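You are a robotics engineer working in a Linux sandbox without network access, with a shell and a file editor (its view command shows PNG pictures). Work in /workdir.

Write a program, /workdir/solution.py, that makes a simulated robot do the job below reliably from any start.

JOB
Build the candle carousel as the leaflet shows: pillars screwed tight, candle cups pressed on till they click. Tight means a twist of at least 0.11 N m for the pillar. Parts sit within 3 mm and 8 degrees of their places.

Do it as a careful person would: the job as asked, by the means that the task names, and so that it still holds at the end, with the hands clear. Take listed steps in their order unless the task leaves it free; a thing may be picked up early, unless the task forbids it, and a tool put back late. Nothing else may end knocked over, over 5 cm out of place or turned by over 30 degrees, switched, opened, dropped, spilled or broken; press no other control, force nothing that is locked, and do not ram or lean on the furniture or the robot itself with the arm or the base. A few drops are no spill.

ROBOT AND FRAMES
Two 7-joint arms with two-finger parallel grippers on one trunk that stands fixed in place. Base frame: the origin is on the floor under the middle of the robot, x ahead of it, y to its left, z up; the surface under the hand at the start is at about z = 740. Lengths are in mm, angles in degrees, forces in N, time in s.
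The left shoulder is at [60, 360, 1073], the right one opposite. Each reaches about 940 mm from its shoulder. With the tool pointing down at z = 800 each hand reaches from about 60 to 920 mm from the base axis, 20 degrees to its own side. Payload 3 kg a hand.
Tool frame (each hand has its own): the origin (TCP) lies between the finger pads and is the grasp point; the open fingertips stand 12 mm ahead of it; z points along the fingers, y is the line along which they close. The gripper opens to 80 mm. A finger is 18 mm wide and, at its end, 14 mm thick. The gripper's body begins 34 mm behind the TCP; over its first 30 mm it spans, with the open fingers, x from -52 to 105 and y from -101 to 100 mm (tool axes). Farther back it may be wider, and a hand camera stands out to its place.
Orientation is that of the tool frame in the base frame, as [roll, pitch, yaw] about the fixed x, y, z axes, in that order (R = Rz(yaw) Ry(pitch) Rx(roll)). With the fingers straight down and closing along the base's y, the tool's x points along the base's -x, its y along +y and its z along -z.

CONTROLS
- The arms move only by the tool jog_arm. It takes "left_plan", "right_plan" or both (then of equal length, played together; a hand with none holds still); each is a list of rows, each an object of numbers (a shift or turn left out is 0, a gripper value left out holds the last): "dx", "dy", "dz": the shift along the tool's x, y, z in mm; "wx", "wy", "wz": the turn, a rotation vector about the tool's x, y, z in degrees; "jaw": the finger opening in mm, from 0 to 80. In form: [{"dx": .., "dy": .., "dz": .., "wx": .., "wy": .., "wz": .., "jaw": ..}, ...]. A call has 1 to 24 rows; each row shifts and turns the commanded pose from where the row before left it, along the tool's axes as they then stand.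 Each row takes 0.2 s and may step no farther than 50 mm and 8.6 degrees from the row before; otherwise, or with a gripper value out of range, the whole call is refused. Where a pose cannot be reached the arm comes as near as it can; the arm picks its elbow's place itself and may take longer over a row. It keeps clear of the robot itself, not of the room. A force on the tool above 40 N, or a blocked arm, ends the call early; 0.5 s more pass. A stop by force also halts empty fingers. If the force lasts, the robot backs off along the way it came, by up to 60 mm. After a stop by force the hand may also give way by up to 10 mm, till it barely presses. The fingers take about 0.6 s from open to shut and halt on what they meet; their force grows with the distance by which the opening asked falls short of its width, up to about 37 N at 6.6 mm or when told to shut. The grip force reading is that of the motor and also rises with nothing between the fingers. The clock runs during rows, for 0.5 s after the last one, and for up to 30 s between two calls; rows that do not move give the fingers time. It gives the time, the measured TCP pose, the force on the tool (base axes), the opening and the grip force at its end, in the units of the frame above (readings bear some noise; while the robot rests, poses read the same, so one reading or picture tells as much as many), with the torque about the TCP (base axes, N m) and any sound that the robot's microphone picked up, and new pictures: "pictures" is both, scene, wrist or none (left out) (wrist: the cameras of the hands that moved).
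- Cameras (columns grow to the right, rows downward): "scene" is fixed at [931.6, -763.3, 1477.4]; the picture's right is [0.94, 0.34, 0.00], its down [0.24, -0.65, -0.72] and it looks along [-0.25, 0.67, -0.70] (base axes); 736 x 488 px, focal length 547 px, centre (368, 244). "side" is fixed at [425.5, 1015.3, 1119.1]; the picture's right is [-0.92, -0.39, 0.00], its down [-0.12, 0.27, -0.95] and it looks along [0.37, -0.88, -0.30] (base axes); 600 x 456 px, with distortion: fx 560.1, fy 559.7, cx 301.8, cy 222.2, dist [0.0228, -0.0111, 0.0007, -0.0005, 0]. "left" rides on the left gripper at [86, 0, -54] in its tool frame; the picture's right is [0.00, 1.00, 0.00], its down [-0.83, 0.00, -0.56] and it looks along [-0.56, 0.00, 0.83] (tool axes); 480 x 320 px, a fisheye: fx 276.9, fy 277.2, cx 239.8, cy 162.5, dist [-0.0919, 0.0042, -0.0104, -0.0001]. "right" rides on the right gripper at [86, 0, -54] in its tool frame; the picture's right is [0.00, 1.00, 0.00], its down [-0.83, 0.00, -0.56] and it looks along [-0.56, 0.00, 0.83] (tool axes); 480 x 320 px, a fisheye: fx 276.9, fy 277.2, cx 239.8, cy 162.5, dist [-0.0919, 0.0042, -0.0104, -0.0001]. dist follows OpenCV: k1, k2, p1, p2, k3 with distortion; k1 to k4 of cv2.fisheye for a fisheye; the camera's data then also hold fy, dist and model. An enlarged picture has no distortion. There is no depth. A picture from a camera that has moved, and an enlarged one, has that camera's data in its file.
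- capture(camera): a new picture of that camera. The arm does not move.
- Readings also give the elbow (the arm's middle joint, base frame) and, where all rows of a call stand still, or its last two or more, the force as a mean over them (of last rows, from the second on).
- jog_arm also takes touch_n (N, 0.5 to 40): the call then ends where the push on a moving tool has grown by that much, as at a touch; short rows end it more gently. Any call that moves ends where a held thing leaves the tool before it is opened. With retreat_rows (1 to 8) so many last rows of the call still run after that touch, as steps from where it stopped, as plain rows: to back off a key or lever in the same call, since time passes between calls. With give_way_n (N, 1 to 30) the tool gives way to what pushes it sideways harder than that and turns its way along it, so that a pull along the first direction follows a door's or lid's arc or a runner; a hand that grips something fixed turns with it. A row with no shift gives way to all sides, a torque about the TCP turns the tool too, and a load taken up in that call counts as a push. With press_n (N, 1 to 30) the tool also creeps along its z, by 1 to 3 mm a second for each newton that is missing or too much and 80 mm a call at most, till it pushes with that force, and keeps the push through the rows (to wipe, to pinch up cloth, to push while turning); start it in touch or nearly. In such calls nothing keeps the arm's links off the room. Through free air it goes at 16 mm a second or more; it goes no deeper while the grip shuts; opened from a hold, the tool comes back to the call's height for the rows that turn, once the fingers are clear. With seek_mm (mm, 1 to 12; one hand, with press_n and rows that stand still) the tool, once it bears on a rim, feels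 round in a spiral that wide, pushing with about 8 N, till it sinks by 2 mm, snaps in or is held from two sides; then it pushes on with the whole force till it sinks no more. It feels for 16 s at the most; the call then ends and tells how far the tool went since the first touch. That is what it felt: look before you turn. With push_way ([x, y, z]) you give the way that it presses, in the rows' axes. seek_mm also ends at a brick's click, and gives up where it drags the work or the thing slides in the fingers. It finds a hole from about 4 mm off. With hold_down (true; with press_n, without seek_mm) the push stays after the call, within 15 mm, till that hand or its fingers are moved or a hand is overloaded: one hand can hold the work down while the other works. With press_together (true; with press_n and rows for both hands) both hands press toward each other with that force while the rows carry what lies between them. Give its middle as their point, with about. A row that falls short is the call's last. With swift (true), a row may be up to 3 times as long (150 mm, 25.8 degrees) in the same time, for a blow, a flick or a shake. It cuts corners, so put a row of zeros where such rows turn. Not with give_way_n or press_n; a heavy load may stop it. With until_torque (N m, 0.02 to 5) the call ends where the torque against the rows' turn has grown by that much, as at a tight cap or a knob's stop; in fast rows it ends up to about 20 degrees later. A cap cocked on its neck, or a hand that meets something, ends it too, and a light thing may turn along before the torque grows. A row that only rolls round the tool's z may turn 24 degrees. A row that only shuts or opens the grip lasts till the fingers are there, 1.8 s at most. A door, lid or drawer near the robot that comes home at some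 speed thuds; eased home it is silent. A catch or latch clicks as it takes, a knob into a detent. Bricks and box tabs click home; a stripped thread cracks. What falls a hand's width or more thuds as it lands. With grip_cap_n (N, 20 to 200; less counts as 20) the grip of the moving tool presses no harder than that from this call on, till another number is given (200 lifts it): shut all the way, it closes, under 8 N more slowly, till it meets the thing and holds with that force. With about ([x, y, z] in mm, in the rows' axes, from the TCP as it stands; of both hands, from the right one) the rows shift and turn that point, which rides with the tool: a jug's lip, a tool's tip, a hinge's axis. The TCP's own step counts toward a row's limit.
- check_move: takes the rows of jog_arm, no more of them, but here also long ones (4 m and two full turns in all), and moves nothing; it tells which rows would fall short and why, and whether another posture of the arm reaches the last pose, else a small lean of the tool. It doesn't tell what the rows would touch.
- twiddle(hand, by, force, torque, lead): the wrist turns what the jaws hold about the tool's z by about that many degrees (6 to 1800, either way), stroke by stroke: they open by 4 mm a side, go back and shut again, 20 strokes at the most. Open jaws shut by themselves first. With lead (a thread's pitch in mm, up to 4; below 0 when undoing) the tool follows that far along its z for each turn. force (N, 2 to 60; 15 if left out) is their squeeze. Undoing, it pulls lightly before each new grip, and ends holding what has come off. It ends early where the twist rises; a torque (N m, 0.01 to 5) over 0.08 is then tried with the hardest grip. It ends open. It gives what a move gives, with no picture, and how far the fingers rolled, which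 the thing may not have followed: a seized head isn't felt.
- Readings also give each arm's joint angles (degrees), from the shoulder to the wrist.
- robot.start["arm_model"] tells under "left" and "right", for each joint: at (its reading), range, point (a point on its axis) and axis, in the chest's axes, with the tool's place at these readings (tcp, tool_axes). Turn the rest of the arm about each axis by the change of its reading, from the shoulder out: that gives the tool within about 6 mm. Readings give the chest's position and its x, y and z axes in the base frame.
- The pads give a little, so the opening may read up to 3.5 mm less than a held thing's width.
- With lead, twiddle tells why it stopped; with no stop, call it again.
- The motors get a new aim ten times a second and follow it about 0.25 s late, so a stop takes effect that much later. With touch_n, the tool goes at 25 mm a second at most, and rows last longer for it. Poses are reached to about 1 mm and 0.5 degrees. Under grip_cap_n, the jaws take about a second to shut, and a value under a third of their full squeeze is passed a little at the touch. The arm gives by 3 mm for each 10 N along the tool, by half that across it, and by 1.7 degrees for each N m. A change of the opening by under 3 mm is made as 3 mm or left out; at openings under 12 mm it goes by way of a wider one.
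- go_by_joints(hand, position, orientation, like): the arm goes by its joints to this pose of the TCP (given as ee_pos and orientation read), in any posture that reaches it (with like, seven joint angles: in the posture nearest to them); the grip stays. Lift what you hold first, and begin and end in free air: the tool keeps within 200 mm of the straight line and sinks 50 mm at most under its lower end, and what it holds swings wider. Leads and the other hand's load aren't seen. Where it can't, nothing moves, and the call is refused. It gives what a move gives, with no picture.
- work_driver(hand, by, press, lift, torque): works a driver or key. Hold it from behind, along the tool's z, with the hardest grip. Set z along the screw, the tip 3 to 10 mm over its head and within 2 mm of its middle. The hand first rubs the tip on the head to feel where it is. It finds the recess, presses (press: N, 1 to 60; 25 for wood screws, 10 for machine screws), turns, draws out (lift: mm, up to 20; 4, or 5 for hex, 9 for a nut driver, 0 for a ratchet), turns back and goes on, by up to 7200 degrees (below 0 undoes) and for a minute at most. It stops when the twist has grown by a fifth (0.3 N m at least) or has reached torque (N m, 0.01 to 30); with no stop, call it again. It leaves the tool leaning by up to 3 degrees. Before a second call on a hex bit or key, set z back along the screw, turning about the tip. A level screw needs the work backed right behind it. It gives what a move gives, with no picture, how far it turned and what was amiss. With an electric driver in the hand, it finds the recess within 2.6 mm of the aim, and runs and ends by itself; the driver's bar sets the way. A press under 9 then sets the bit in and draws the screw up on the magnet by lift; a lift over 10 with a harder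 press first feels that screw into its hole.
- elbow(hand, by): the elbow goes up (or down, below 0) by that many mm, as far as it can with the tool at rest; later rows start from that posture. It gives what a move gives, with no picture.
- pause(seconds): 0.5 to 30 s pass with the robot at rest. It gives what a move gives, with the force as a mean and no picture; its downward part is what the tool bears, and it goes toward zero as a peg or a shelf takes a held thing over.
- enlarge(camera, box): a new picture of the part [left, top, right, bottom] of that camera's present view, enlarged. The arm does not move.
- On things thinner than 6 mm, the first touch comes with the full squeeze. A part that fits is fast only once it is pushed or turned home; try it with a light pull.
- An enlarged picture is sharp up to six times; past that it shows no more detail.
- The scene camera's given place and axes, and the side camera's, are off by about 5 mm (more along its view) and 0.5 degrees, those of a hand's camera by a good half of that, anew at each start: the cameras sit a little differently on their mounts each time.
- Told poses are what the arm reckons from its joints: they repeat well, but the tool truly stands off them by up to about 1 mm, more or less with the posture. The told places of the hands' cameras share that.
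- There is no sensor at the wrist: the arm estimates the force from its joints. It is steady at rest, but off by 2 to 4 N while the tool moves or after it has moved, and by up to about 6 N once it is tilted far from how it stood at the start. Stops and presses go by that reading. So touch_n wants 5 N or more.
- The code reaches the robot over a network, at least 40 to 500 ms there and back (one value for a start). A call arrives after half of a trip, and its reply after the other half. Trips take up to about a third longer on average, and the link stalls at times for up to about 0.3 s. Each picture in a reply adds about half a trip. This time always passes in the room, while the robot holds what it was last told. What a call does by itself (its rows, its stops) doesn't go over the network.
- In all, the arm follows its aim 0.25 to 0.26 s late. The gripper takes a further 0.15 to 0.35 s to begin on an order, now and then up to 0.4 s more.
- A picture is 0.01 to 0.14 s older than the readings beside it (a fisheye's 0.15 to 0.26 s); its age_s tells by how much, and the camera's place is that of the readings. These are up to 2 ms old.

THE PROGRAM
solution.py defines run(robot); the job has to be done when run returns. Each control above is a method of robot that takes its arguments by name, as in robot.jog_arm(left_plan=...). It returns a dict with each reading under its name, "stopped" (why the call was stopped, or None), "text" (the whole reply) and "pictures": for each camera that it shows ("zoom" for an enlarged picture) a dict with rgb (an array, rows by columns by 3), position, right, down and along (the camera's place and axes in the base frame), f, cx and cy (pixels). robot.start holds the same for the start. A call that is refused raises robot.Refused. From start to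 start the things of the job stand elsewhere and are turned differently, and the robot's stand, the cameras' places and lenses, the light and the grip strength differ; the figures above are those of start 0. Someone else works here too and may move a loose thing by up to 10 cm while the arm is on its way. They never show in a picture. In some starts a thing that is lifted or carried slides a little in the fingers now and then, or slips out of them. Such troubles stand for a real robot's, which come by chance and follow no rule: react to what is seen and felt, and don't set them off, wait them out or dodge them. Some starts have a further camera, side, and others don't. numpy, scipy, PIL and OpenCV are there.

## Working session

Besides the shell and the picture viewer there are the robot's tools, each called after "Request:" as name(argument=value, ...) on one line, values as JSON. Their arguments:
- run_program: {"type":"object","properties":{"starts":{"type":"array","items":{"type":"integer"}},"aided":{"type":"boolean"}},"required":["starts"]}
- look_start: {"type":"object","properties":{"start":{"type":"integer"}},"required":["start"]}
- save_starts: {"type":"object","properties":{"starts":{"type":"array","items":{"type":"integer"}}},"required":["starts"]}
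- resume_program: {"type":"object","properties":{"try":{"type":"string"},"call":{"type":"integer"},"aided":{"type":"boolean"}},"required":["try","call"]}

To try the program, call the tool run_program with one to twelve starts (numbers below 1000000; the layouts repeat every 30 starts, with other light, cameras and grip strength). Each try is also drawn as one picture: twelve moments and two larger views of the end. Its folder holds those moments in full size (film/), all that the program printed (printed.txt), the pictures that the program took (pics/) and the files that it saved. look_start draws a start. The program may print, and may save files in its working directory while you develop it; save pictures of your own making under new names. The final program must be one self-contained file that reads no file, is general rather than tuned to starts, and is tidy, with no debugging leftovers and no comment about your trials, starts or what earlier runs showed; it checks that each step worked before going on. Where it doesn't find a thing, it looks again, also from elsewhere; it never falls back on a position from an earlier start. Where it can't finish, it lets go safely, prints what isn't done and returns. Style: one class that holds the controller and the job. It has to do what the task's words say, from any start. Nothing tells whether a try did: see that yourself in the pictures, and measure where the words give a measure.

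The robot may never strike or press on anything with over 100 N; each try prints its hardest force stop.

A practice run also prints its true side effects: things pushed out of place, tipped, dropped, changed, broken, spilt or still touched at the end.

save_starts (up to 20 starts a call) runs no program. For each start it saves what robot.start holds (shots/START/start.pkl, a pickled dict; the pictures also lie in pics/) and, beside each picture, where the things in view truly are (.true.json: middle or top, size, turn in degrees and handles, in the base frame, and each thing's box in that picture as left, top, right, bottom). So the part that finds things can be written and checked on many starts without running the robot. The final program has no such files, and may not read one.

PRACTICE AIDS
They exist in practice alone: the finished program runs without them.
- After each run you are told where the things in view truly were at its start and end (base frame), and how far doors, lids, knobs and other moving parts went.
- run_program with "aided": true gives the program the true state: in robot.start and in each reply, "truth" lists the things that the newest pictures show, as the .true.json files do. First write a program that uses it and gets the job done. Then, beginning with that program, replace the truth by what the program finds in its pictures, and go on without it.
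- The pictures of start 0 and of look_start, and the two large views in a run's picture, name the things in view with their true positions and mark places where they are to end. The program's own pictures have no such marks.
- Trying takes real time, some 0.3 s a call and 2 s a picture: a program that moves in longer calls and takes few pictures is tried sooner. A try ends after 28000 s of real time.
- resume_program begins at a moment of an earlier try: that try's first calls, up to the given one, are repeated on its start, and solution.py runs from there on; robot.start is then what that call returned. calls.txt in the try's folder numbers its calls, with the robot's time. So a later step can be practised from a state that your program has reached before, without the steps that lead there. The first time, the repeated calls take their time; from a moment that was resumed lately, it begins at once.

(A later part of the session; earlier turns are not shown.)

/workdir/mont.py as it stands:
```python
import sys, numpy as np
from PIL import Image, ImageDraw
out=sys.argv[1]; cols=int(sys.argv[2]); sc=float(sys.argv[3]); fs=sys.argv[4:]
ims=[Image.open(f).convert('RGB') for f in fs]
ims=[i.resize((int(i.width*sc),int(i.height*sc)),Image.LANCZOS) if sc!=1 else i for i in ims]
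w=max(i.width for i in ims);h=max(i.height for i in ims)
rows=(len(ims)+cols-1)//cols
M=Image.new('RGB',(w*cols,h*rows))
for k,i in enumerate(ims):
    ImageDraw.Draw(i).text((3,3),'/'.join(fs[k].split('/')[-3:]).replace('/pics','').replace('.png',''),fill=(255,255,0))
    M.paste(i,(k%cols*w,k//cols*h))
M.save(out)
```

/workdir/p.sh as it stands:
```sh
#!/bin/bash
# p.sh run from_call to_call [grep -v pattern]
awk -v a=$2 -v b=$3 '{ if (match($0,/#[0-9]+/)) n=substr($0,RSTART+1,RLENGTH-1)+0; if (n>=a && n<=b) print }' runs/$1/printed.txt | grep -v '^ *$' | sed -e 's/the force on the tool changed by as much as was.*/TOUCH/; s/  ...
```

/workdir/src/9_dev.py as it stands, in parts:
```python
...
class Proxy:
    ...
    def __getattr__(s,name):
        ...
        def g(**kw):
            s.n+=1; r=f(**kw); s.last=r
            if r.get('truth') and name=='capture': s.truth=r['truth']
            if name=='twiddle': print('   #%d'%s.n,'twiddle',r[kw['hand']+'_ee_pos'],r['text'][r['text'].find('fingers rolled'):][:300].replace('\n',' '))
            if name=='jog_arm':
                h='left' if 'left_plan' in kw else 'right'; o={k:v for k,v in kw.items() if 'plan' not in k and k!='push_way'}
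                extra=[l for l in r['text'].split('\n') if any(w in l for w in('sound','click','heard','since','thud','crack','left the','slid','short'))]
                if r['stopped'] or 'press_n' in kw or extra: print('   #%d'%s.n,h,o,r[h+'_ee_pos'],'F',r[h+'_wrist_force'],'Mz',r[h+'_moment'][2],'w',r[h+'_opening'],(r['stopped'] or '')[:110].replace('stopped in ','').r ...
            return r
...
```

```bash
cd /workdir; ./p.sh 018_start90 20 200 'fit\|release\|opening' | cut -c1-200 | head -70
```

```text
#22 t36 ===== base cpu 26
#22 t36 PICK base right score 19.4 az -110 tilt 0 (671.4 -14.1 740.0 | -5.2 l0.0)
 #34 right {'touch_n': 6} [660.7, -28.3, 779.4] F [0.6, -1.8, -5.9] Mz -0.1 w 7.6 row 9: TOUCH
#34 t89 touch 0.2 off [1.2 0.1] [1. 0.3] az -95
#38 t95 ===== cup cpu 31
#38 t95 PICK cup right score 19.2 az -120 tilt 0 (618.5 -186.0 740.0 | 0.0 l0.0)
 #52 right {'touch_n': 6} [713.3, 41.4, 786.0] F [0.9, -3.5, 0.8] Mz -0.03 w 20.5 row 8: TOUCH
#52 t129 touch 1.2 off [-0.7 0.4] [0. 0.5] az -141
 #53 right {'press_n': 6} [713.5, 41.4, 785.9] F [-1.2, -4.7, 6.0] Mz -0.04 w 20.5
#53 t130 PROUD cup 6 [1.1 0.2 0.5]
 #54 right {'press_n': 28} [715.4, 42.4, 784.0] F [-6.7, -7.2, 27.5] Mz -0.12 w 20.5 ['heard: snap']
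#54 t133 PROUD cup 28 [-0.8 2.4 1.6]
#57 t139 glide calls 2 err [-0.2 0.3 -0.1] [25.1, 57.9, 10.1, 65.4, -10.0, 56.6, -3.3]
#58 t139 ===== cup cpu 38
#58 t139 PICK cup right score 19.3 az 150 tilt 0 (696.2 -227.2 740.0 | -0.1 l0.0)
 #72 right {'touch_n': 6} [591.8, 23.2, 787.4] F [0.2, -2.0, 1.0] Mz -0.08 w 21.4 row 8: TOUCH
#72 t172 touch 1.6 off [-0. 0.7] [0.2 0.2] az -128
 #73 right {'press_n': 6} [591.9, 23.1, 787.2] F [-1.7, -4.1, 6.8] Mz -0.09 w 21.4
#73 t174 PROUD cup 6 [1.4 0.4 0.1]
 #74 right {'press_n': 28} [593.6, 24.8, 783.9] F [-5.7, -7.5, 26.7] Mz -0.16 w 21.4 ['heard: snap']
#74 t177 PROUD cup 28 [-1.9 2.2 2. ]
#77 t183 glide calls 2 err [ 0.2 0.2 -0.1] [22.8, 38.4, 14.1, 101.9, -13.2, 41.2, -8.4]
#78 t183 ===== cup cpu 44
#78 t183 PICK cup right score 19.0 az -120 tilt 0 (579.1 -253.3 740.0 | 0.0 l0.0)
#92 t214 touch 1.2 off [0.5 0.5] [0.7 0.8] az -126
 #93 right {'press_n': 6} [734.3, -79.2, 787.7] F [-1.0, -1.6, 5.3] Mz -0.16 w 21.4
#93 t215 PROUD cup 6 [1.1 0.7 0.9]
 #94 right {'press_n': 28} [736.2, -78.0, 784.1] F [-7.2, -2.8, 27.5] Mz -0.22 w 21.4 ['heard: snap']
#94 t218 PROUD cup 28 [-2.5 2.7 2.2]
#97 t224 glide calls 2 err [-0.2 -0.4 -0.1] [14.0, 49.9, 11.4, 80.3, -12.2, 50.1, -25.1]
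#98 t224 ===== cup cpu 50
#98 t224 PICK cup right score 19.2 az -135 tilt 0 (640.3 -317.5 740.0 | -0.1 l0.0)
 #112 right {'touch_n': 6} [613.3, -98.1, 787.6] F [0.9, -1.8, -0.5] Mz -0.17 w 21.1 row 9: TOUCH
#112 t255 touch 1.1 off [ 0.1 -0.4] [ 0.5 -0.3] az -171
 #113 right {'press_n': 6} [613.5, -98.0, 787.4] F [-1.6, -3.4, 7.0] Mz -0.18 w 21.1
#113 t256 PROUD cup 6 [ 0.9 0.7 -0.2]
 #114 right {'press_n': 28} [614.5, -97.5, 783.9] F [-6.5, -4.8, 26.8] Mz -0.09 w 21.1 ['heard: snap']
#114 t260 PROUD cup 28 [-2.6 1.9 0.3]
#117 t266 glide calls 2 err [ 0.4 -0.2 0. ] [21.2, 31.4, 4.2, 113.0, -4.3, 35.8, 19.2]
#118 t266 ===== candle cpu 55
#118 t266 PICK candle right score 19.4 az -124 tilt 0 (786.5 -196.2 748.0 | -93.6 l0.0)
#122 t280 glide calls 1 err [-0. 0.4 -1.5] [5.6, 57.0, 10.5, 71.5, -11.0, 52.6, -38.4]
#125 t284 glide calls 1 err [ 0.1 0.8 -1.6] [5.4, 54.5, 10.8, 72.2, -10.7, 54.4, -38.5]
 #132 right {'touch_n': 6} [595.5, 31.8, 824.8] F [-0.5, -2.3, 1.0] Mz -0.03 w 12.2 row 6: TOUCH
#132 t298 touch 0.3 off [-0.2 0.5] [0.1 0.8] az -96
 #133 right {'press_n': 6} [595.6, 32.0, 824.8] F [-2.3, -2.8, 6.7] Mz 0.05 w 12.2
#133 t300 PROUD candle 6 [0.3 0.1 0.9]
#136 t305 glide calls 2 err [-0.1 -0.3 0.2] [18.1, 36.0, 20.3, 100.2, -15.8, 46.9, -38.2]
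#137 t305 ===== candle cpu 61
#137 t305 PICK candle right score 19.4 az -124 tilt 0 (783.9 -238.1 748.0 | -93.6 l0.0)
 #151 right {'touch_n': 6} [615.7, -92.7, 826.7] F [-1.9, -1.6, 0.2] Mz 0.0 w 12.2 row 9: TOUCH
#151 t338 touch -0.3 off [ 0. -0.1] [ 0.4 -0.2] az -112
 #152 right {'press_n': 6} [615.9, -92.6, 826.6] F [-3.3, -2.1, 6.2] Mz -0.01 w 12.2
#152 t339 PROUD candle 6 [-0.4 0.6 -0.2]
#155 t345 glide calls 2 err [ 0.3 0.3 -0.1] [10.2, 28.1, 16.2, 112.4, -12.2, 41.0, -34.6]
#156 t345 ===== candle cpu 68
#156 t345 PICK candle right score 19.4 az -139 tilt 0 (781.2 -280.0 748.0 | -93.6 l0.0)
 #170 right {'touch_n': 6} [738.2, -74.7, 825.9] F [-1.3, -2.6, -0.6] Mz -0.13 w 12.2 row 8: TOUCH
#170 t377 touch 0.0 off [ 0.4 -0.5] [ 0.4 -0.3] az -112
 #171 right {'press_n': 6} [738.4, -74.5, 825.8] F [-3.2, -3.3, 6.1] Mz -0.14 w 12.2
#171 t378 PROUD candle 6 [-0.1 0.5 -0.2]
#174 t383 glide calls 2 err [ 0.3 0.1 -0.2] [12.9, 47.8, 13.7, 77.7, -12.6, 56.3, -39.2]
#175 t383 ===== candle cpu 74
#175 t383 PICK candle right score 16.4 az 131 tilt -30 (778.5 -322.0 748.0 | -93.6 l0.0)
#178 t394 glide calls 2 err [ 1.4 -0.2 0.6] [30.7, 44.0, -28.6, 99.4, -15.6, 25.6, 73.8]
#183 t403 glide calls 1 err [ 1.5 -0.2 0.8] [29.9, 47.6, -28.2, 98.3, -14.9, 23.2, 74.4]
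 #190 right {'touch_n': 6} [718.9, 41.5, 827.1] F [0.6, -0.8, 0.4] Mz -0.19 w 12.2 row 9: TOUCH
#190 t419 touch 0.1 off [-0.4 -0. ] [0.3 0.1] az 159
 #191 right {'press_n': 6} [719.0, 41.8, 827.0] F [-0.6, -2.3, 7.0] Mz -0.17 w 12.2
#191 t420 PROUD candle 6 [0. 0.4 0.4]
```

```bash
cd /workdir; ./p.sh 018_start101 36 70 'opening' | head -60; echo; ./p.sh 018_start110 48 80 'opening' | head -50
```

```text
#37 t85 fit house Z q0.41 (615.4 -345.7 740.0 | 59.0 l0.1) d [-0.3 -0.2 -0. ] err 0.4 0.3 yaw -1.0
#37 t85 fit house Z q0.38 (615.2 -345.9 740.0 | 59.9 l0.1) d [-0.1 -0.1 -0. ] err 0.2 0.1 yaw -0.1
#37 t85 PICK base left score 19.1 az 110 tilt 0 (756.3 5.8 740.0 | 95.5 l0.0)
#43 t103 fit base W q0.39 (756.5 3.8 740.0 | 95.5 l0.0) d [ 0.2 -2. 0. ] err -0.5 -0.2 yaw 1.5
#46 t109 fit base held Z q0.42 (756.9 3.9 740.0 | 95.5 l0.0) d [0.4 0. 0. ] 
 #49 left {'touch_n': 6} [683.4, -39.7, 779.1] F [2.2, 0.5, -3.2] Mz -0.03 w 7.9 row 9: TOUCH
#49 t118 touch 0.1 off [-0.1 -0.1] [-0. 0.2] az 25
#49 t118 release base (684.0 -39.8 740.0 | 10.3 l0.1)
#53 t123 fit base W q0.48 (684.8 -39.3 740.0 | 10.3 l0.1) d [0.9 0.5 0. ] err 0.8 0.7 yaw -3.7
#53 t123 fit pins W q0.21 (682.8 -40.6 740.0 | 13.3 l0.1) d [-2. -1.3 -0. ] err -1.2 -0.6 yaw -0.7
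#53 t123 ===== pillar cpu 36
#53 t123 PICK pillar right score 19.4 az -133 tilt 0 (808.2 -343.7 748.0 | -87.8 l0.0)
#60 t143 fit pillar W q0.55 (807.6 -343.3 748.0 | -87.8 l0.0) d [-0.6 0.5 0. ] err 0.6 -0.3
#63 t149 fit pillar held Z q0.57 (807.9 -343.1 748.0 | -87.8 l0.0) d [0.3 0.2 0. ] 
#65 t155 glide calls 1 err [ 0.2 0. -1.9] [23.3, 50.7, 4.3, 62.9, -3.8, 66.7, -45.4]
#66 t155 fit base W q0.50 (684.4 -40.6 740.0 | 13.3 l0.1) d [ 1.6 0.1 -0. ] err 0.4 -0.6 yaw -0.7
#66 t155 fit pins W q0.12 (683.8 -40.2 740.0 | 14.4 l0.1) d [-0.6 0.4 0. ] err -0.2 -0.2 yaw 0.4
#66 t155 !!!!! the pillar has slipped out of the fingers
#66 t155 ===== end cpu 40

#49 t110 fit platter held Z q0.35 (661.1 -30.9 805.8 | -0.7 l0.2) d [ 0.2 -0.4 0. ] 
#50 t112 glide calls 1 err [-1.4 -0.3 0.9] [33.6, 37.1, -0.7, 82.9, 0.4, 60.4, -43.9]
#52 t117 touch -0.1 off [-1.5 -0.5] [-1.2 -0.1] az 103
 #53 left {'press_n': 6} [661.2, -30.2, 922.5] F [-1.2, 0.8, 4.5] Mz -0.07 w 7.8
#53 t118 PROUD platter 6 [-0.2 -1.1 -0.1]
#53 t118 release platter (660.7 -30.2 763.8 | -1.2 l0.2)
#56 t123 glide calls 2 err [ 0.4 0.7 -0.1] [33.2, 35.9, -0.3, 81.9, 0.1, 62.6, -43.8]
#57 t123 ===== tree cpu 36
#57 t123 PICK platter right score 19.3 az -166 tilt 0 (661.8 -30.0 764.0 | -1.3 l0.3)
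#64 t144 fit platter W q0.49 (661.0 -30.5 764.0 | -1.7 l0.3) d [-0.8 -0.5 -0. ] err -0.0 -0.5 yaw 0.3
#65 t149 glide calls 1 err [ 0.2 -0.6 -1.5] [13.5, 34.3, 17.8, 93.9, -12.2, 53.7, 22.5]
#67 t150 fit platter held Z q0.54 (660.8 -30.7 764.0 | -2.4 l0.3) d [-0.2 -0.2 -0. ] 
#68 t156 release platter (661.6 -30.4 764.0 | 118.6 l0.3)
#70 t160 glide calls 1 err [-0.5 -0.4 -1.9] [-3.0, 36.5, 39.2, 91.3, -24.8, 61.4, -91.6]
#71 t160 fit platter W q0.25 (661.6 -30.4 764.0 | 118.2 l0.3) d [0. 0. 0.] err 0.6 -0.4 yaw 0.2
#71 t160 PICK tree right score 7.8 az 0 tilt 43 (914.3 -108.2 740.0 | 0.0 l0.0)
#75 t169 fit tree W q0.50 (913.6 -107.8 740.0 | 0.0 l0.0) d [-0.7 0.3 0. ] err 1.6 2.2
#78 t175 fit tree held Z q0.29 (913.6 -106.0 740.0 | 0.0 l0.0) d [0. 1.9 0. ] 
 #79 right {} [907.6, -107.2, 791.1] F [0.7, 2.5, -0.2] Mz -0.31 w 0.0 row 5: the held thing left the tool; the commanded pose is now the measured one ['stopped in row 5 (right hand): the he
#79 t177 !!!!! the right hand was stopped on its way: stopped in row 5: the held thing left the tool; the commanded pose is now the measured one
#79 t177 ===== end cpu 47
```

```bash
cd /workdir; ls runs/018_start101 runs/018_start101/pics runs/018_start101/film | tr '\n' ' '; sed -n 58,70p runs/018_start101/calls.txt; python3 mont.py pics/m0.png 3 1 $(ls runs/018_start101/pics/*.png | tail -3) $(ls runs/018_start110/pics/*.png | tail -2); grep -a -h "left the tool" runs/018_start110/printed.txt | cut -c1-400
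```

```text
runs/018_start101: calls.txt film film.png log.pkl ov_016_base.jpg ov_016_beam.jpg ov_016_cup.jpg ov_016_dog.jpg ov_016_fan.jpg ov_016_house.jpg ov_016_leaflet.jpg ov_016_platter.jpg ov_016_rack.jpg ov_016_tree.jpg ov_017_base.jpg ov_017_pins.jpg ov_018_platter.jpg ov_019_fan.jpg ov_020_house.jpg ov_021_dog.jpg ov_026_house.jpg ov_029_house.jpg ov_032_house.jpg ov_037_house.jpg ov_043_base.jpg ov_046_base.jpg ov_053_base.jpg ov_053_pins.jpg ov_060_pillar.jpg ov_063_pillar.jpg ov_066_base.jpg ov_066_pins.jpg pics printed.txt solution.py  runs/018_start101/film: 00_0s.png 01_17s.png 02_26s.png 03_44s.png 04_64s.png 05_76s.png 06_82s.png 07_100s.png 08_114s.png 09_132s.png 10_142s.png 11_156s.png  runs/018_start101/pics: 000_left.json 000_left.png 000_right.json 000_right.png 000_scene.json 000_scene.png 000_side.json 000_side.png 003_zoom.json 003_zoom.png 004_zoom.json 004_zoom.png 005_left.json 005_left.png 009_zoom.json 009_zoom.png 010_zoom.json 010_zoom.png 011_right.json 011_right.png 015_left.json 015_left.png 019_right.json 019_right.png 020_zoom.json 020_zoom.png 022_zoom.json 022_zoom.png 023_zoom.json 023_zoom.png 024_zoom.json 024_zoom.png 026_zoom.json 026_zoom.png 033_right.json 033_right.png 037_zoom.json 037_zoom.png 041_right.json 041_right.png 047_zoom.json 047_zoom.png 055_left.json 055_left.png 059_zoom.json 059_zoom.png 068_left.json 068_left.png 077_right.json 077_right.png 081_zoom.json 081_zoom.png 084_right.json 084_right.png 58 141.6 s jog_arm
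59 143.2 s jog_arm
60 143.6 s capture
61 148.1 s jog_arm
62 149.3 s jog_arm
63 149.3 s enlarge
64 151.4 s jog_arm
65 155.4 s jog_arm
66 155.4 s capture
   #79 right {} [907.6, -107.2, 791.1] F [0.7, 2.5, -0.2] Mz -0.31 w 0.0 row 5 (right hand): the held thing left the tool; the commanded pose is now the measured one ['stopped in row 5 (right hand): the held thing left the tool; the commanded pose is now the measured one']
#79 t177 !!!!! the right hand was stopped on its way: stopped in row 5 (right hand): the held thing left the tool; the commanded pose is now the measured one
```

View /workdir/pics/m0.png

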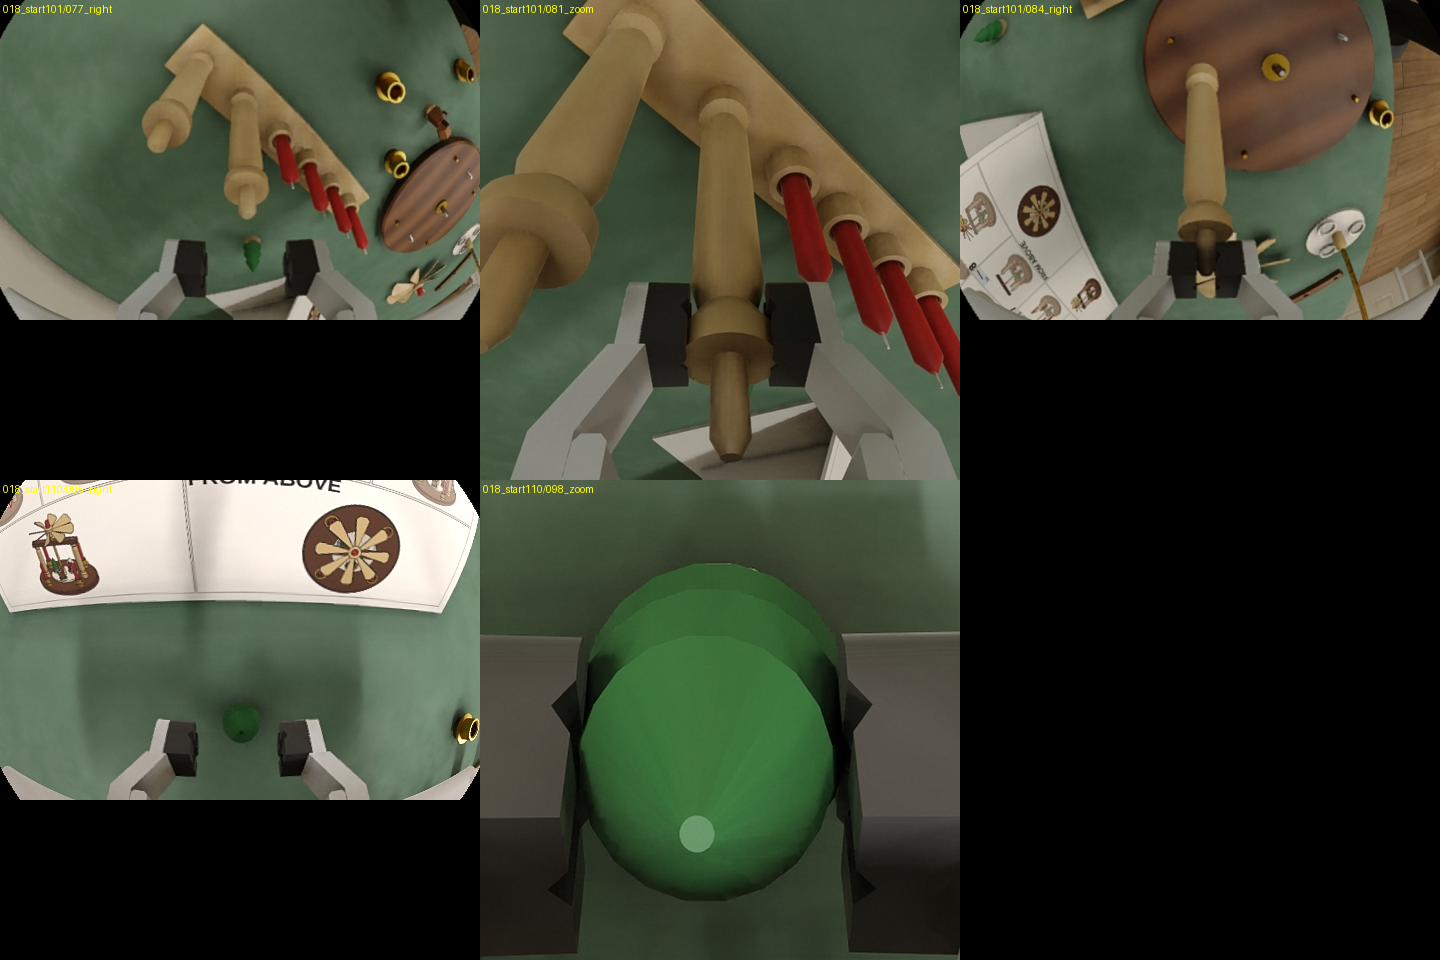

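```bash
cd /workdir; cat > solution.py <<'E'
import numpy as np
from scipy.spatial.transform import Rotation
def run(robot):
    h='right'; r=robot.start
    R=Rotation.from_euler('xyz',r[h+'_orientation'],degrees=True).as_matrix()
    up=R[2]
    print(r['time_s'],r[h+'_ee_pos'],r[h+'_opening'],r[h+'_grip_force'])
    for k in range(14):
        d=up*(3 if k<10 else 10)
        r=robot.jog_arm(right_plan=[dict(dx=d[0],dy=d[1],dz=d[2]),{}],pictures='wrist')
        print(r['time_s'],r[h+'_ee_pos'],r[h+'_opening'],r[h+'_grip_force'],r[h+'_wrist_force'],r['stopped'],r.get('heard'))
    print(r.keys())
    print(' '*2500)
E
```

```text
(no output)
```

Request:
resume_program(try="018_start110", call=78, aided=true)

```text
start 110: the program ran to its end; ended at 190 s after 14 calls; force stops 0; side effects: none; picture: runs/019_start110/film.png
truly, at the start (base frame, mm): carousel base middle [730.0, -10.0, 761.0], turned -90.0 degrees; carousel platter middle [677.0, 244.0, 825.0], turned -107.0 degrees; dog figure middle [650.0, -362.0, 763.0], turned -130.0 degrees; doghouse figure middle [692.0, -234.0, 762.0], turned -31.0 degrees; fir tree figure middle [912.0, -110.0, 766.0], turned -45.0 degrees; crossbeam middle [607.0, 471.0, 746.0], turned -85.0 degrees; fan wheel middle [752.0, 443.0, 765.0], turned 164.0 degrees; red candle middle [780.0, -161.0, 786.0], turned -87.0 degrees; red candle middle [782.0, -203.0, 786.0], turned -87.0 degrees; red candle middle [784.0, -245.0, 786.0], turned -87.0 degrees; red candle middle [786.0, -287.0, 786.0], turned -87.0 degrees; pillar middle [789.0, -335.0, 819.0], turned 3.0 degrees; pillar middle [791.0, -385.0, 819.0], turned 3.0 degrees; candle cup middle [709.0, -169.0, 754.0], turned -117.0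 degrees; candle cup middle [817.0, -465.0, 754.0], turned -61.0 degrees; candle cup middle [704.0, -344.0, 754.0], turned 23.0 degrees
truly, at the end (base frame, mm): carousel base middle [661.0, -30.0, 761.0], turned -166.0 degrees; carousel platter middle [661.0, -30.0, 849.0], turned -2.0 degrees; dog figure middle [650.0, -362.0, 763.0], turned -130.0 degrees; doghouse figure middle [692.0, -234.0, 762.0], turned -31.0 degrees; fir tree figure middle [946.0, -110.0, 750.0], turned -100.0 degrees; crossbeam middle [607.0, 471.0, 746.0], turned -85.0 degrees; fan wheel middle [752.0, 443.0, 765.0], turned 164.0 degrees; red candle middle [780.0, -161.0, 786.0], turned -87.0 degrees; red candle middle [782.0, -203.0, 786.0], turned -87.0 degrees; red candle middle [784.0, -245.0, 786.0], turned -87.0 degrees; red candle middle [786.0, -287.0, 786.0], turned -87.0 degrees; pillar middle [789.0, -335.0, 819.0], turned 3.0 degrees; pillar middle [791.0, -385.0, 819.0], turned 3.0 degrees; candle cup middle [709.0, -169.0, 754.0], turned -117.0 degrees; candle cup middle [817.0, -465.0, 754.0], turned -61.0 degrees; candle cup middle [704.0, -344.0, 754.0], turned 23.0 degrees
```

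Request:
resume_program(try="018_start101", call=63, aided=true)

```text
start 101: the program ran to its end; ended at 164 s after 14 calls; force stops 0; side effects: carousel pillar is still touched; picture: runs/020_start101/film.png
truly, at the start (base frame, mm): carousel base middle [757.0, 4.0, 761.0], turned -86.0 degrees; carousel platter middle [618.0, 226.0, 825.0], turned -85.0 degrees; dog figure middle [652.0, -194.0, 763.0], turned 3.0 degrees; doghouse figure middle [584.0, -85.0, 762.0], turned 82.0 degrees; fir tree figure middle [933.0, -189.0, 766.0], turned 146.0 degrees; crossbeam middle [667.0, 401.0, 746.0], turned -149.0 degrees; fan wheel middle [782.0, 237.0, 765.0], turned 86.0 degrees; red candle middle [801.0, -169.0, 786.0], turned -88.0 degrees; red candle middle [802.0, -211.0, 786.0], turned -88.0 degrees; red candle middle [804.0, -253.0, 786.0], turned -88.0 degrees; red candle middle [806.0, -295.0, 786.0], turned -88.0 degrees; pillar middle [807.0, -343.0, 819.0], turned 2.0 degrees; pillar middle [809.0, -393.0, 819.0], turned 2.0 degrees; candle cup middle [568.0, 34.0, 754.0], turned -8.0 degrees; candle cup middle [689.0, -264.0, 754.0], turned 162.0 degrees; candle cup middle [724.0, -176.0, 754.0], turned -162.0 degrees
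truly, at the end (base frame, mm): carousel base middle [684.0, -40.0, 761.0], turned -166.0 degrees; carousel platter middle [618.0, 226.0, 825.0], turned -85.0 degrees; dog figure middle [652.0, -194.0, 763.0], turned 3.0 degrees; doghouse figure middle [615.0, -345.0, 762.0], turned 60.0 degrees; fir tree figure middle [933.0, -189.0, 766.0], turned 146.0 degrees; crossbeam middle [667.0, 401.0, 746.0], turned -149.0 degrees; fan wheel middle [782.0, 237.0, 765.0], turned 86.0 degrees; red candle middle [801.0, -169.0, 786.0], turned -88.0 degrees; red candle middle [802.0, -211.0, 786.0], turned -88.0 degrees; red candle middle [804.0, -253.0, 786.0], turned -88.0 degrees; red candle middle [806.0, -295.0, 786.0], turned -88.0 degrees; pillar middle [807.0, -343.0, 878.0], turned 2.0 degrees; pillar middle [809.0, -393.0, 819.0], turned 2.0 degrees; candle cup middle [568.0, 34.0, 754.0], turned -8.0 degrees; candle cup middle [689.0, -264.0, 754.0], turned 162.0 degrees; candle cup middle [724.0, -176.0, 754.0], turned -162.0 degrees
```

```bash
cd /workdir; for r in $(ls runs | tail -2); do echo $r; grep -v '^ *$' runs/$r/printed.txt | cut -c1-330; done
```

```text
019_start110
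174.8 [907.9, -107.8, 771.0] 20.4 37.2
175.8 [907.6, -107.5, 774.4] 20.4 37.5 [0.9, 0.1, -0.8] None None
176.9 [907.5, -107.1, 777.6] 20.4 37.1 [0.0, 2.5, -1.2] None None
177.9 [907.7, -107.2, 780.3] 20.4 37.0 [0.7, 1.2, -2.7] None None
179.0 [907.7, -107.0, 782.4] 20.4 36.7 [0.4, 1.2, -2.5] None None
180.1 [907.7, -107.2, 785.7] 0.0 28.4 [0.2, 1.3, 0.1] stopped in row 2 (right hand): the held thing left the tool; the commanded pose is now the measured one None
181.2 [907.9, -107.3, 788.5] 0.0 28.7 [-0.8, 0.5, -0.9] None None
182.2 [907.8, -107.3, 791.2] 0.0 28.7 [0.0, 1.7, -1.0] None None
183.2 [907.7, -107.3, 794.8] 0.0 29.1 [-0.2, 1.7, -1.6] None None
184.2 [907.6, -107.2, 797.2] 0.0 28.7 [-0.3, 0.5, -1.6] None None
185.3 [907.5, -107.2, 800.2] 0.0 28.3 [0.1, 0.6, -0.7] None None
186.3 [907.3, -107.9, 810.8] 0.0 28.7 [0.4, 1.3, -2.1] None None
187.4 [907.5, -107.9, 820.8] 0.0 28.6 [-0.4, 0.8, -1.4] None None
188.4 [907.0, -107.4, 829.7] 0.0 28.1 [-1.2, 2.2, -2.0] None None
189.5 [907.8, -107.8, 840.6] 0.0 28.4 [-0.3, 1.3, -0.3] None None
dict_keys(['stopped', 'text', 'time_s', 'left_ee_pos', 'left_orientation', 'left_wrist_force', 'left_moment', 'left_opening', 'left_grip_force', 'left_joint angles', 'left_elbow', 'right_ee_pos', 'right_orientation', 'right_wrist_force', 'right_moment', 'right_opening', 'right_grip_force', 'right_joint angles', 'right_elbow', "r
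020_start101
149.3 [807.8, -343.2, 868.6] 18.4 25.1
150.4 [807.4, -343.2, 870.9] 18.4 25.0 [0.3, 2.2, 0.0] None None
151.4 [807.5, -343.1, 874.0] 18.4 24.9 [-0.1, 1.2, -0.9] None None
152.5 [807.3, -343.2, 876.6] 18.4 25.1 [1.8, 0.1, 0.4] None None
153.5 [807.5, -343.0, 879.5] 18.0 24.9 [0.0, 0.9, -0.6] None None
154.5 [807.4, -343.2, 882.5] 18.0 25.4 [-0.7, 1.1, -1.4] None None
155.5 [807.6, -343.2, 885.3] 18.0 25.4 [-0.6, 0.4, -0.4] None None
156.5 [807.5, -343.3, 888.1] 18.0 25.7 [-2.7, 0.7, -0.7] None None
157.6 [807.4, -343.3, 891.7] 18.0 24.8 [-0.5, 1.0, -1.3] None None
158.6 [807.3, -343.2, 894.8] 18.0 25.3 [0.3, 2.0, -0.6] None None
159.6 [807.3, -343.5, 897.4] 18.0 24.3 [0.2, 1.4, 1.1] None None
160.6 [807.2, -343.4, 907.9] 18.0 25.1 [-0.8, 1.6, -0.9] None None
161.6 [806.9, -343.4, 917.8] 18.0 25.1 [-0.2, 0.5, -1.6] None None
162.6 [806.7, -343.4, 927.4] 18.0 25.5 [-0.6, -0.9, 0.1] None None
163.7 [807.1, -343.4, 937.9] 18.0 25.3 [-2.1, 1.1, -0.9] None None
dict_keys(['stopped', 'text', 'time_s', 'left_ee_pos', 'left_orientation', 'left_wrist_force', 'left_moment', 'left_opening', 'left_grip_force', 'left_joint angles', 'left_elbow', 'right_ee_pos', 'right_orientation', 'right_wrist_force', 'right_moment', 'right_opening', 'right_grip_force', 'right_joint angles', 'right_elbow', "r
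```

```bash
cd /workdir; ./p.sh 018_start112 22 260 'fit\|opening\|glide\|press_n\|touch_n' | cut -c1-120; echo;  ./p.sh 018_start114 36 260 'fit.* W \|opening\|glide\|touch_n\|press_n\|release' | cut -c1-150 | grep -v twiddle | tail -42
```

```text
#33 t85 touch 0.3 off [ 0.5 -0. ] [0.3 0.1] az 70
#33 t85 release base (696.3 -29.9 740.0 | 10.1 l0.1)
#37 t90 ===== platter cpu 32
#37 t90 PICK platter left score 19.4 az 116 tilt 0 (603.3 207.4 740.0 | -3.8 l0.0)
#51 t123 touch -0.3 off [0.1 0.8] [-0. 0.7] az 104
#52 t124 PROUD platter 6 [-0.3 0.1 0.6]
#52 t124 release platter (697.6 -31.1 763.7 | -16.2 l0.2)
#56 t129 ===== tree cpu 37
#56 t129 PICK platter left score 19.4 az 119 tilt 0 (697.5 -31.7 764.0 | -16.3 l0.1)
#63 t147 release platter (697.0 -31.9 764.0 | -36.4 l0.3)
#66 t151 PICK pillar right score 19.4 az -135 tilt 0 (796.2 -394.6 748.0 | -90.0 l0.0)
#81 t193 touch 0.1 off [0. 0.] [0.7 0.9] az -165
#81 t193 release pillar (660.8 -606.8 740.0 | -119.8 l0.2)
#83 t196 PICK tree right score 7.1 az -0 tilt 33 (917.8 -388.2 740.0 | -0.0 l0.0)
#97 t229 touch 0.2 off [0. 0.] [1.1 0.4] az -15
#97 t229 release tree (608.5 207.2 740.0 | -15.3 l0.4)
#99 t233 PICK tree left score 13.6 az 89 tilt -30 (608.5 207.2 740.0 | -15.3 l0.4)
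#117 t275 touch 3.5 off [-0.2 -0.3] [0.1 0. ] az 104
#118 t277 PROUD tree 6 [ 3.3 -0.1 -0.1]
#125 t287 touch 4.2 off [ 0.5 -0. ] [0.9 0.7] az 105
#126 t289 PROUD tree 6 [4. 1. 0.6]
#133 t299 touch 3.3 off [ 0.2 -0.3] [-0.1 -0.3] az 106
#134 t301 PROUD tree 6 [ 3.1 0.3 -0.2]
#141 t311 touch 2.6 off [-0.5 0.4] [-0.7 -0.2] az 104
#142 t312 PROUD tree 6 [ 2.4 -0.5 -0.2]
#149 t323 touch -1.7 off [ 0.1 -0.3] [ 0.4 -0.3] az 110
#150 t324 PROUD tree 6 [-2.1 0.7 -0.5]
#150 t324 release tree (687.4 0.4 768.9 | 4.5 l0.5)
#154 t329 ===== house cpu 67
#163 t351 PICK platter right score 19.3 az -70 tilt 0 (698.3 -32.4 764.0 | -40.1 l0.3)
#171 t380 release platter (697.4 -31.7 764.0 | -120.2 l0.6)
#174 t383 PICK house right score 12.9 az -2 tilt -36 (624.2 -408.8 740.0 | -1.9 l0.0)
#190 t423 touch 0.5 off [-0.1 -0.2] [-0.1 -0.1] az -120
#191 t424 PROUD house 6 [ 0.3 0. -0. ]
#191 t424 release house (697.9 -61.4 771.2 | -122.2 l0.7)
#195 t429 ===== dog cpu 88
#202 t444 PICK platter right score 19.3 az -167 tilt 1 (696.1 -28.7 764.0 | -122.1 l0.6)
#209 t476 release platter (696.7 -29.0 764.0 | -2.4 l0.7)
#212 t479 PICK dog right score 9.3 az -12 tilt 20 (885.9 -166.2 740.0 | -116.7 l0.0)
#226 t521 touch 0.2 off [0. 0.] [ 0.3 -1.1] az 76
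#226 t521 release dog (676.7 -304.5 740.0 | -26.4 l0.3)
#229 t524 PICK dog right score 12.8 az -105 tilt -30 (681.7 -300.3 740.0 | -15.2 l0.3)
#244 t558 touch -2.1 off [-0.3 0.5] [-0.7 0.8] az -90
#245 t559 PROUD dog 6 [-2.5 -0.6 0.8]
#245 t559 release dog (694.2 -58.6 768.7 | -4.0 l0.7)
#253 t577 ===== end cpu 122

#36 t95 ===== pillar cpu 32
#36 t95 PICK pillar right score 19.4 az -135 tilt 0 (783.5 -396.0 748.0 | -90.0 l0.0)
#42 t112 fit pillar held Z q0.30 (784.0 -396.6 748.0 | -90.0 l0.0) d [ 0.8 -0.1 -0. ] 
#47 t123 fit pillar held Z q0.52 (752.5 -40.5 794.1 | -61.0 l0.2) d [0. 0.9 0. ] 
#47 t123 fit pins Z q0.31 (682.9 -59.9 740.0 | 13.8 l0.0) d [-1.3 -1.7 -0. ] err -0.1 -1.9 yaw -0.2
#50 t129 touch 4.9 off [-0.7 -0.8] [ 0.2 -0.3] az -106
#51 t131 PROUD pillar 6 [ 4.9 0.2 -0.4]
#75 t204 ===== pillar cpu 39
#75 t204 PICK pillar right score 19.4 az -135 tilt 0 (783.4 -446.0 748.0 | -90.0 l0.0)
#81 t221 fit pillar held Z q0.22 (784.8 -447.2 748.0 | -90.0 l0.0) d [ 1.4 -0.6 0. ] 
#86 t232 fit pillar held Z q0.18 (616.2 -75.3 793.4 | -61.8 l0.1) d [-0.7 0.5 -0. ] 
#86 t232 fit pins Z q0.32 (687.4 -59.6 740.0 | 13.0 l0.0) d [ 1.6 -1.2 -0. ] err 3.4 -0.6 yaw -0.0
#88 t236 touch 10.1 off [ 0.1 -0.9] [-0.1 -0. ] az -107
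#89 t238 PROUD pillar 6 [ 2.8 -0.4 -1.1]
#120 t339 ===== platter cpu 45
#120 t339 PICK platter left score 19.1 az 119 tilt 0 (730.0 133.1 740.0 | -1.0 l0.0)
#128 t363 fit platter held Z q0.58 (729.5 133.9 740.0 | -1.0 l0.0) d [-0.3 -0.3 0. ] 
#133 t374 fit platter held Z q0.28 (689.1 -90.1 805.5 | -26.0 l0.1) d [ 0.3 -0.2 0. ] 
#136 t382 touch 0.3 off [-1. -1.] [-0.6 -0.7] az 94
#137 t383 PROUD platter 6 [ 0.3 -0.3 -0.7]
#141 t389 ===== beam cpu 51
#141 t389 PICK beam left score 18.9 az 79 tilt 0 (681.7 323.7 740.0 | 78.7 l0.0)
#147 t404 fit beam held Z q0.43 (681.0 323.9 740.0 | 78.7 l0.0) d [-0.1 -0.7 0. ] 
#152 t417 fit shaft Z q0.41 (689.3 -88.4 764.0 | -24.9 l1.1) d [0.3 0.3 0. ] err 1.3 -0.4 yaw 3.1
#158 t432 touch 0.1 off [-1.3 -0.6] [-1. -0.5] az 170
#159 t433 PROUD beam 6 [ 0.1 -0.9 -0.6]
#163 t438 ===== fan cpu 57
#163 t438 PICK fan left score 8.1 az -0 tilt 43 (950.4 290.1 740.0 | 29.6 l0.0)
#170 t459 fit fan held Z q0.51 (951.0 292.0 740.0 | 29.5 l0.0) d [-0.3 1. 0. ] 
#175 t474 touch 0.2 off [0. 0.] [-1.3 -0.1] az 90
#177 t478 PICK fan left score 18.6 az 105 tilt -10 (705.1 310.8 740.0 | 119.8 l0.2)
#183 t490 fit fan held Z q0.41 (705.1 311.2 740.0 | 120.4 l0.2) d [ 0.3 -0.5 0. ] 
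#188 t503 fit shaft Z q0.42 (687.5 -90.0 764.0 | -25.4 l0.8) d [0.3 0.2 0. ] err -0.5 -1.0 yaw 1.6
#192 t513 touch 1.8 off [0.3 0.7] [ 0.8 -0.2] az 110
#193 t515 PROUD fan 6 [ 1.8 1.5 -0.2]
#201 t534 ===== end cpu 70
```

View /workdir/runs/018_start114/film.png

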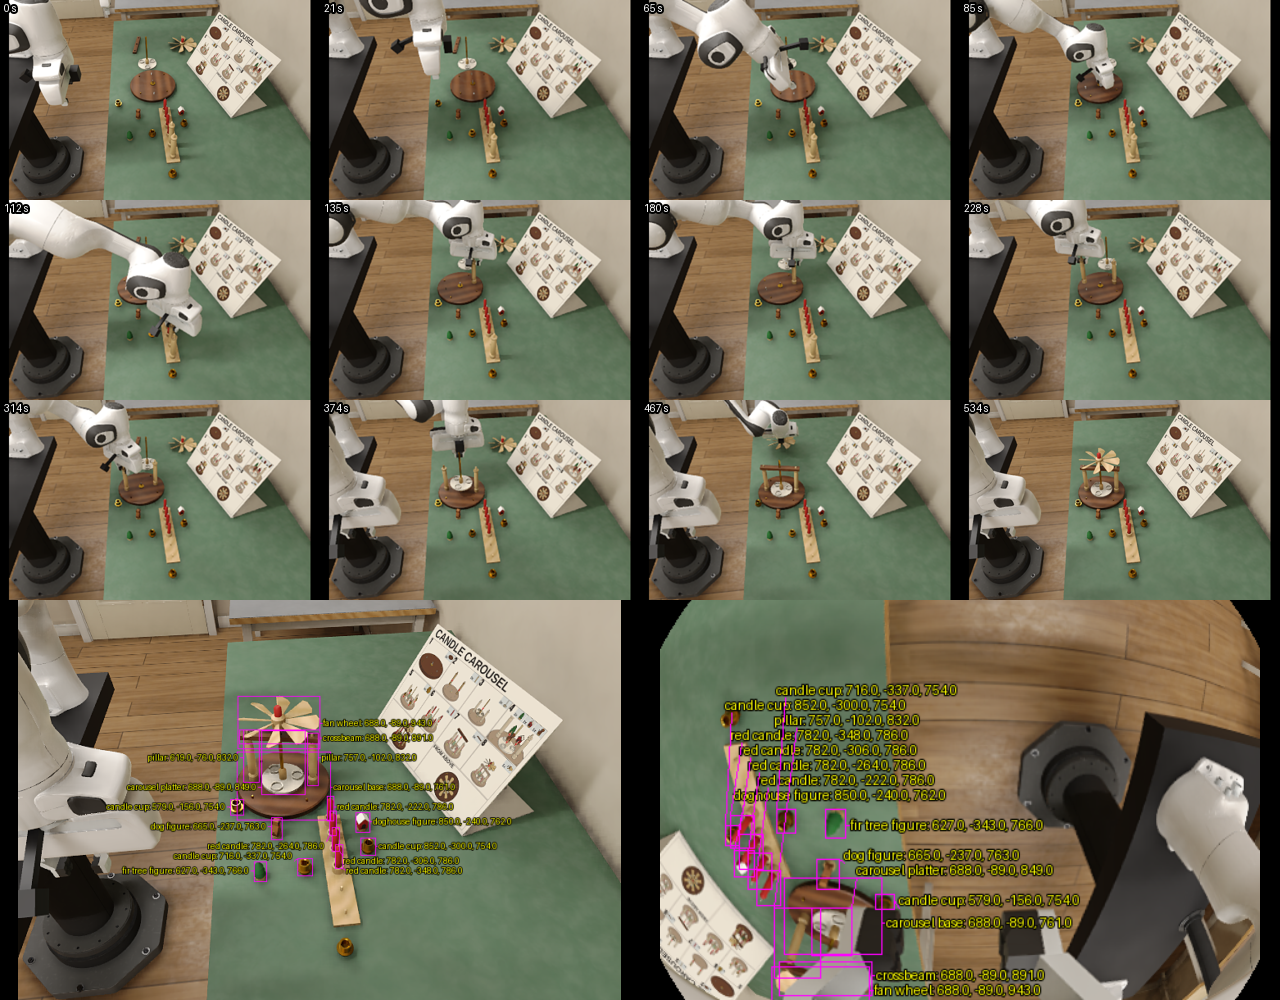

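```bash
cd /workdir; W=230 ./p.sh 018_start114 51 120 'opening\|glide\|PICK\|release\|held\|pins Z\|touch\|PROUD' | sed 's/fingers rolled//' | head -40; ./p.sh 018_start112 106 150 'touch\|glide\|press_n' | cut -c1-130; cd runs/018_start112; python3 ../../mont.py ../../pics/m0.png 4 0.8 ov_114_platter.jpg ov_114_foot.jpg ov_146_platter.jpg ov_146_foot.jpg ov_187_platter.jpg ov_187_foot.jpg ov_24*_platter.jpg ov_24*_foot.jpg; ls ov_1[0-4]* ov_18* ov_24*| tr '\n' ' '
```

```text
 #51 right {'press_n': 6} [751.6, -42.7, 886.3] F [-2.9, 0.0, 6.1] Mz 0.17 w 18.1
 #64 twiddle [752.0, -43.5, 880.6] : 110.0 strokes: 3 stopped: the twist at the wrist rose to the torque asked for
 #69 right {'press_n': 9} [753.1, -43.4, 880.3] F [-0.5, -0.5, 8.8] Mz 0.0 w 18.5
 #70 twiddle [752.6, -43.6, 880.3] : 1.0 strokes: 2 stopped: the twist at the wrist rose to the torque asked for
#74 t204 fit base W q0.40 (685.3 -58.7 740.0 | 13.6 l0.0) d [ 1.1 -0.5 0. ] err 1.3 0.3 yaw 0.6
#74 t204 fit base W q0.40 (685.3 -58.7 740.0 | 13.6 l0.0) d [ 0. 0. -0.] err 1.3 0.3 yaw 0.6
#74 t204 fit pins W q0.18 (684.4 -57.5 740.0 | 12.3 l0.0) d [-0.9 1.2 -0. ] err 0.4 1.5 yaw -0.7
#75 t204 ===== pillar cpu 39
#78 t214 fit pillar W q0.40 (783.3 -446.6 748.0 | -90.0 l0.0) d [-0.1 -0.6 0. ] err 1.3 -0.6
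#84 t228 fit base W q0.43 (685.3 -58.7 740.0 | 12.3 l0.0) d [ 0.9 -1.2 -0. ] err 1.3 0.3 yaw -0.7
#84 t228 fit pins W q0.14 (685.9 -58.5 740.0 | 13.0 l0.0) d [0.5 0.2 0. ] err 1.9 0.5 yaw -0.0
 #89 right {'press_n': 6} [617.9, -76.0, 883.4] F [-1.8, -1.5, 6.4] Mz 0.01 w 18.1
 #102 twiddle [618.1, -76.3, 880.8] : 87.0 strokes: 3 stopped: the twist at the wrist rose to the torque asked for
 #107 right {'press_n': 9} [618.2, -76.3, 880.8] F [-2.0, -1.4, 6.9] Mz 0.11 w 18.5
 #108 twiddle [617.4, -76.6, 880.5] : 12.0 strokes: 1
 #109 twiddle [617.5, -76.7, 880.6] : 2.0 strokes: 2 stopped: the twist at the wrist rose to the torque asked for
 #114 right {'press_n': 9} [618.6, -75.9, 880.4] F [-1.5, -0.7, 8.3] Mz 0.3 w 18.1
 #115 twiddle [617.2, -76.5, 880.7] : 1.0 strokes: 2 stopped: the twist at the wrist rose to the torque asked for
#119 t339 fit base W q0.43 (689.2 -87.1 740.0 | -9.5 l0.0) d [ 3.4 -28.7 0. ] err 1.2 0.9 yaw 1.5
#119 t339 fit base W q0.45 (689.2 -87.3 740.0 | -9.5 l0.0) d [-0.1 -0.1 -0. ] err 1.2 0.7 yaw 1.5
#119 t339 fit pins W q0.11 (689.1 -86.7 740.0 | -11.1 l0.0) d [-0.1 0.6 -0. ] err 1.1 1.3 yaw -0.1
#120 t339 ===== platter cpu 45
#106 t252 fit tree W q0.52 (609.0 205.9 740.0 | -15.3 l0.4) d [ 0.5 -1.3 0. ] err 0.0 -1.1
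#109 t258 fit tree held Z q0.35 (608.7 207.7 740.0 | -15.3 l0.4) d [-0.3 1.8 0. ] 
#109 t258 opening 21.8 joints [12.4, 35.5, -0.6, 118.6, 60.5, 34.8, -132.2]
#112 t264 fit base W q0.45 (697.3 -30.8 740.0 | 13.7 l0.1) d [-0.2 1. -0. ] err 0.3 -0.8 yaw -0.3
#112 t264 fit pins W q0.20 (698.8 -32.2 740.0 | 13.0 l0.1) d [ 1.4 -1.5 -0. ] err 1.8 -2.2 yaw -1.0
#112 t264 fit tree held W q0.35 (685.1 -1.3 855.6 | 6.4 l0.5) d [ 0.5 -1.4 0. ] 
#114 t269 fit tree held Z q0.22 (686.9 -2.9 799.1 | 5.7 l0.6) d [ 1.3 -2.4 0. ] 
#114 t269 fit platter Z q0.08 (698.3 -32.4 764.0 | -46.5 l0.3) d [ 0. -0. 0.] err 1.3 -2.4 yaw -9.5
#114 t269 fit platter Z q0.26 (696.9 -30.2 763.3 | -46.4 l0.3) d [-1.4 2.2 -0.7] err -0.1 -0.2 yaw -9.4
#114 t269 fit foot held Z q0.45 (686.4 -2.4 798.5 | 5.7 l0.6) d [-0.4 0.6 -0.6] 
#118 t277 PROUD tree 6 [ 3.3 -0.1 -0.1]
#122 t281 fit tree held Z q0.30 (689.8 2.5 799.2 | -1.7 l0.5) d [-1. 2.1 0. ] 
#122 t281 fit platter Z q0.10 (698.3 -32.4 764.0 | -44.9 l0.3) d [ 0. -0. 0.] err 1.3 -2.4 yaw -7.9
#122 t281 fit platter Z q0.27 (697.1 -30.4 763.3 | -44.9 l0.3) d [-1.2 2. -0.7] err 0.1 -0.4 yaw -7.9
#122 t281 fit foot held Z q0.40 (689.8 1.8 799.0 | -1.7 l0.5) d [ 0.1 -0.7 -0.2] 
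#126 t289 PROUD tree 6 [4. 1. 0.6]
#130 t293 fit tree held Z q0.29 (689.4 0.4 798.5 | -0.0 l0.5) d [ 0.4 -0.1 0. ] 
#130 t293 fit platter Z q0.09 (698.3 -32.4 764.0 | -44.1 l0.3) d [ 0. -0. 0.] err 1.3 -2.4 yaw -7.1
#130 t293 fit platter Z q0.28 (697.3 -30.3 763.2 | -44.0 l0.3) d [-1. 2.1 -0.8] err 0.3 -0.3 yaw -7.0
#130 t293 fit foot held Z q0.42 (689.4 0.3 798.5 | -0.0 l0.5) d [ 0. -0. 0.] 
#134 t301 PROUD tree 6 [ 3.1 0.3 -0.2]
#138 t305 fit tree held Z q0.35 (688.7 -0.8 799.4 | 1.0 l0.1) d [ 0.1 -1.2 0. ] 
#138 t305 fit platter Z q0.09 (698.3 -32.4 764.0 | -45.5 l0.3) d [ 0. -0. 0.] err 1.3 -2.4 yaw -8.5
#138 t305 fit platter Z q0.28 (697.0 -30.2 763.1 | -45.6 l0.3) d [-1.3 2.2 -0.8] err -0.0 -0.2 yaw -8.6
#138 t305 fit foot held Z q0.46 (688.8 -0.9 798.6 | 1.0 l0.1) d [ 0.1 -0.2 -0.8] 
#142 t312 PROUD tree 6 [ 2.4 -0.5 -0.2]
#146 t317 fit tree held Z q0.33 (689.5 -0.0 799.4 | -0.7 l0.4) d [0.1 0.2 0. ] 
#146 t317 fit platter Z q0.08 (698.3 -32.4 764.0 | -40.1 l0.3) d [-0. 0. 0.] err 1.3 -2.4 yaw -3.1
#146 t317 fit platter Z q0.40 (696.9 -30.0 763.3 | -39.5 l0.3) d [-1.4 2.4 -0.7] err -0.1 -0.0 yaw -2.5
#146 t317 fit foot held Z q0.43 (689.3 0.3 798.7 | -0.7 l0.4) d [-0.2 0.4 -0.7] 
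#150 t324 PROUD tree 6 [-2.1 0.7 -0.5]
#150 t324 release tree (687.4 0.4 768.9 | 4.5 l0.5)
ov_106_tree.jpg ov_109_tree.jpg ov_112_base.jpg ov_112_pins.jpg ov_112_tree.jpg ov_114_foot.jpg ov_114_platter.jpg ov_114_tree.jpg ov_122_foot.jpg ov_122_platter.jpg ov_122_tree.jpg ov_130_foot.jpg ov_130_platter.jpg ov_130_tree.jpg ov_138_foot.jpg ov_138_platter.jpg ov_138_tree.jpg ov_146_foot.jpg ov_146_platter.jpg ov_146_tree.jpg ov_181_house.jpg ov_185_base.jpg ov_185_house.jpg ov_185_pins.jpg ov_187_foot.jpg ov_187_house.jpg ov_187_platter.jpg ov_241_dog.jpg ov_241_foot.jpg ov_241_platter.jpg 
```

```bash
cd /workdir/runs/018_start112; python3 ../../mont.py ../../pics/m0.png 3 0.9 ov_114_platter.jpg ov_114_foot.jpg ov_146_platter.jpg ov_187_platter.jpg ov_241_platter.jpg ov_241_foot.jpg
```

```text
(no output)
```

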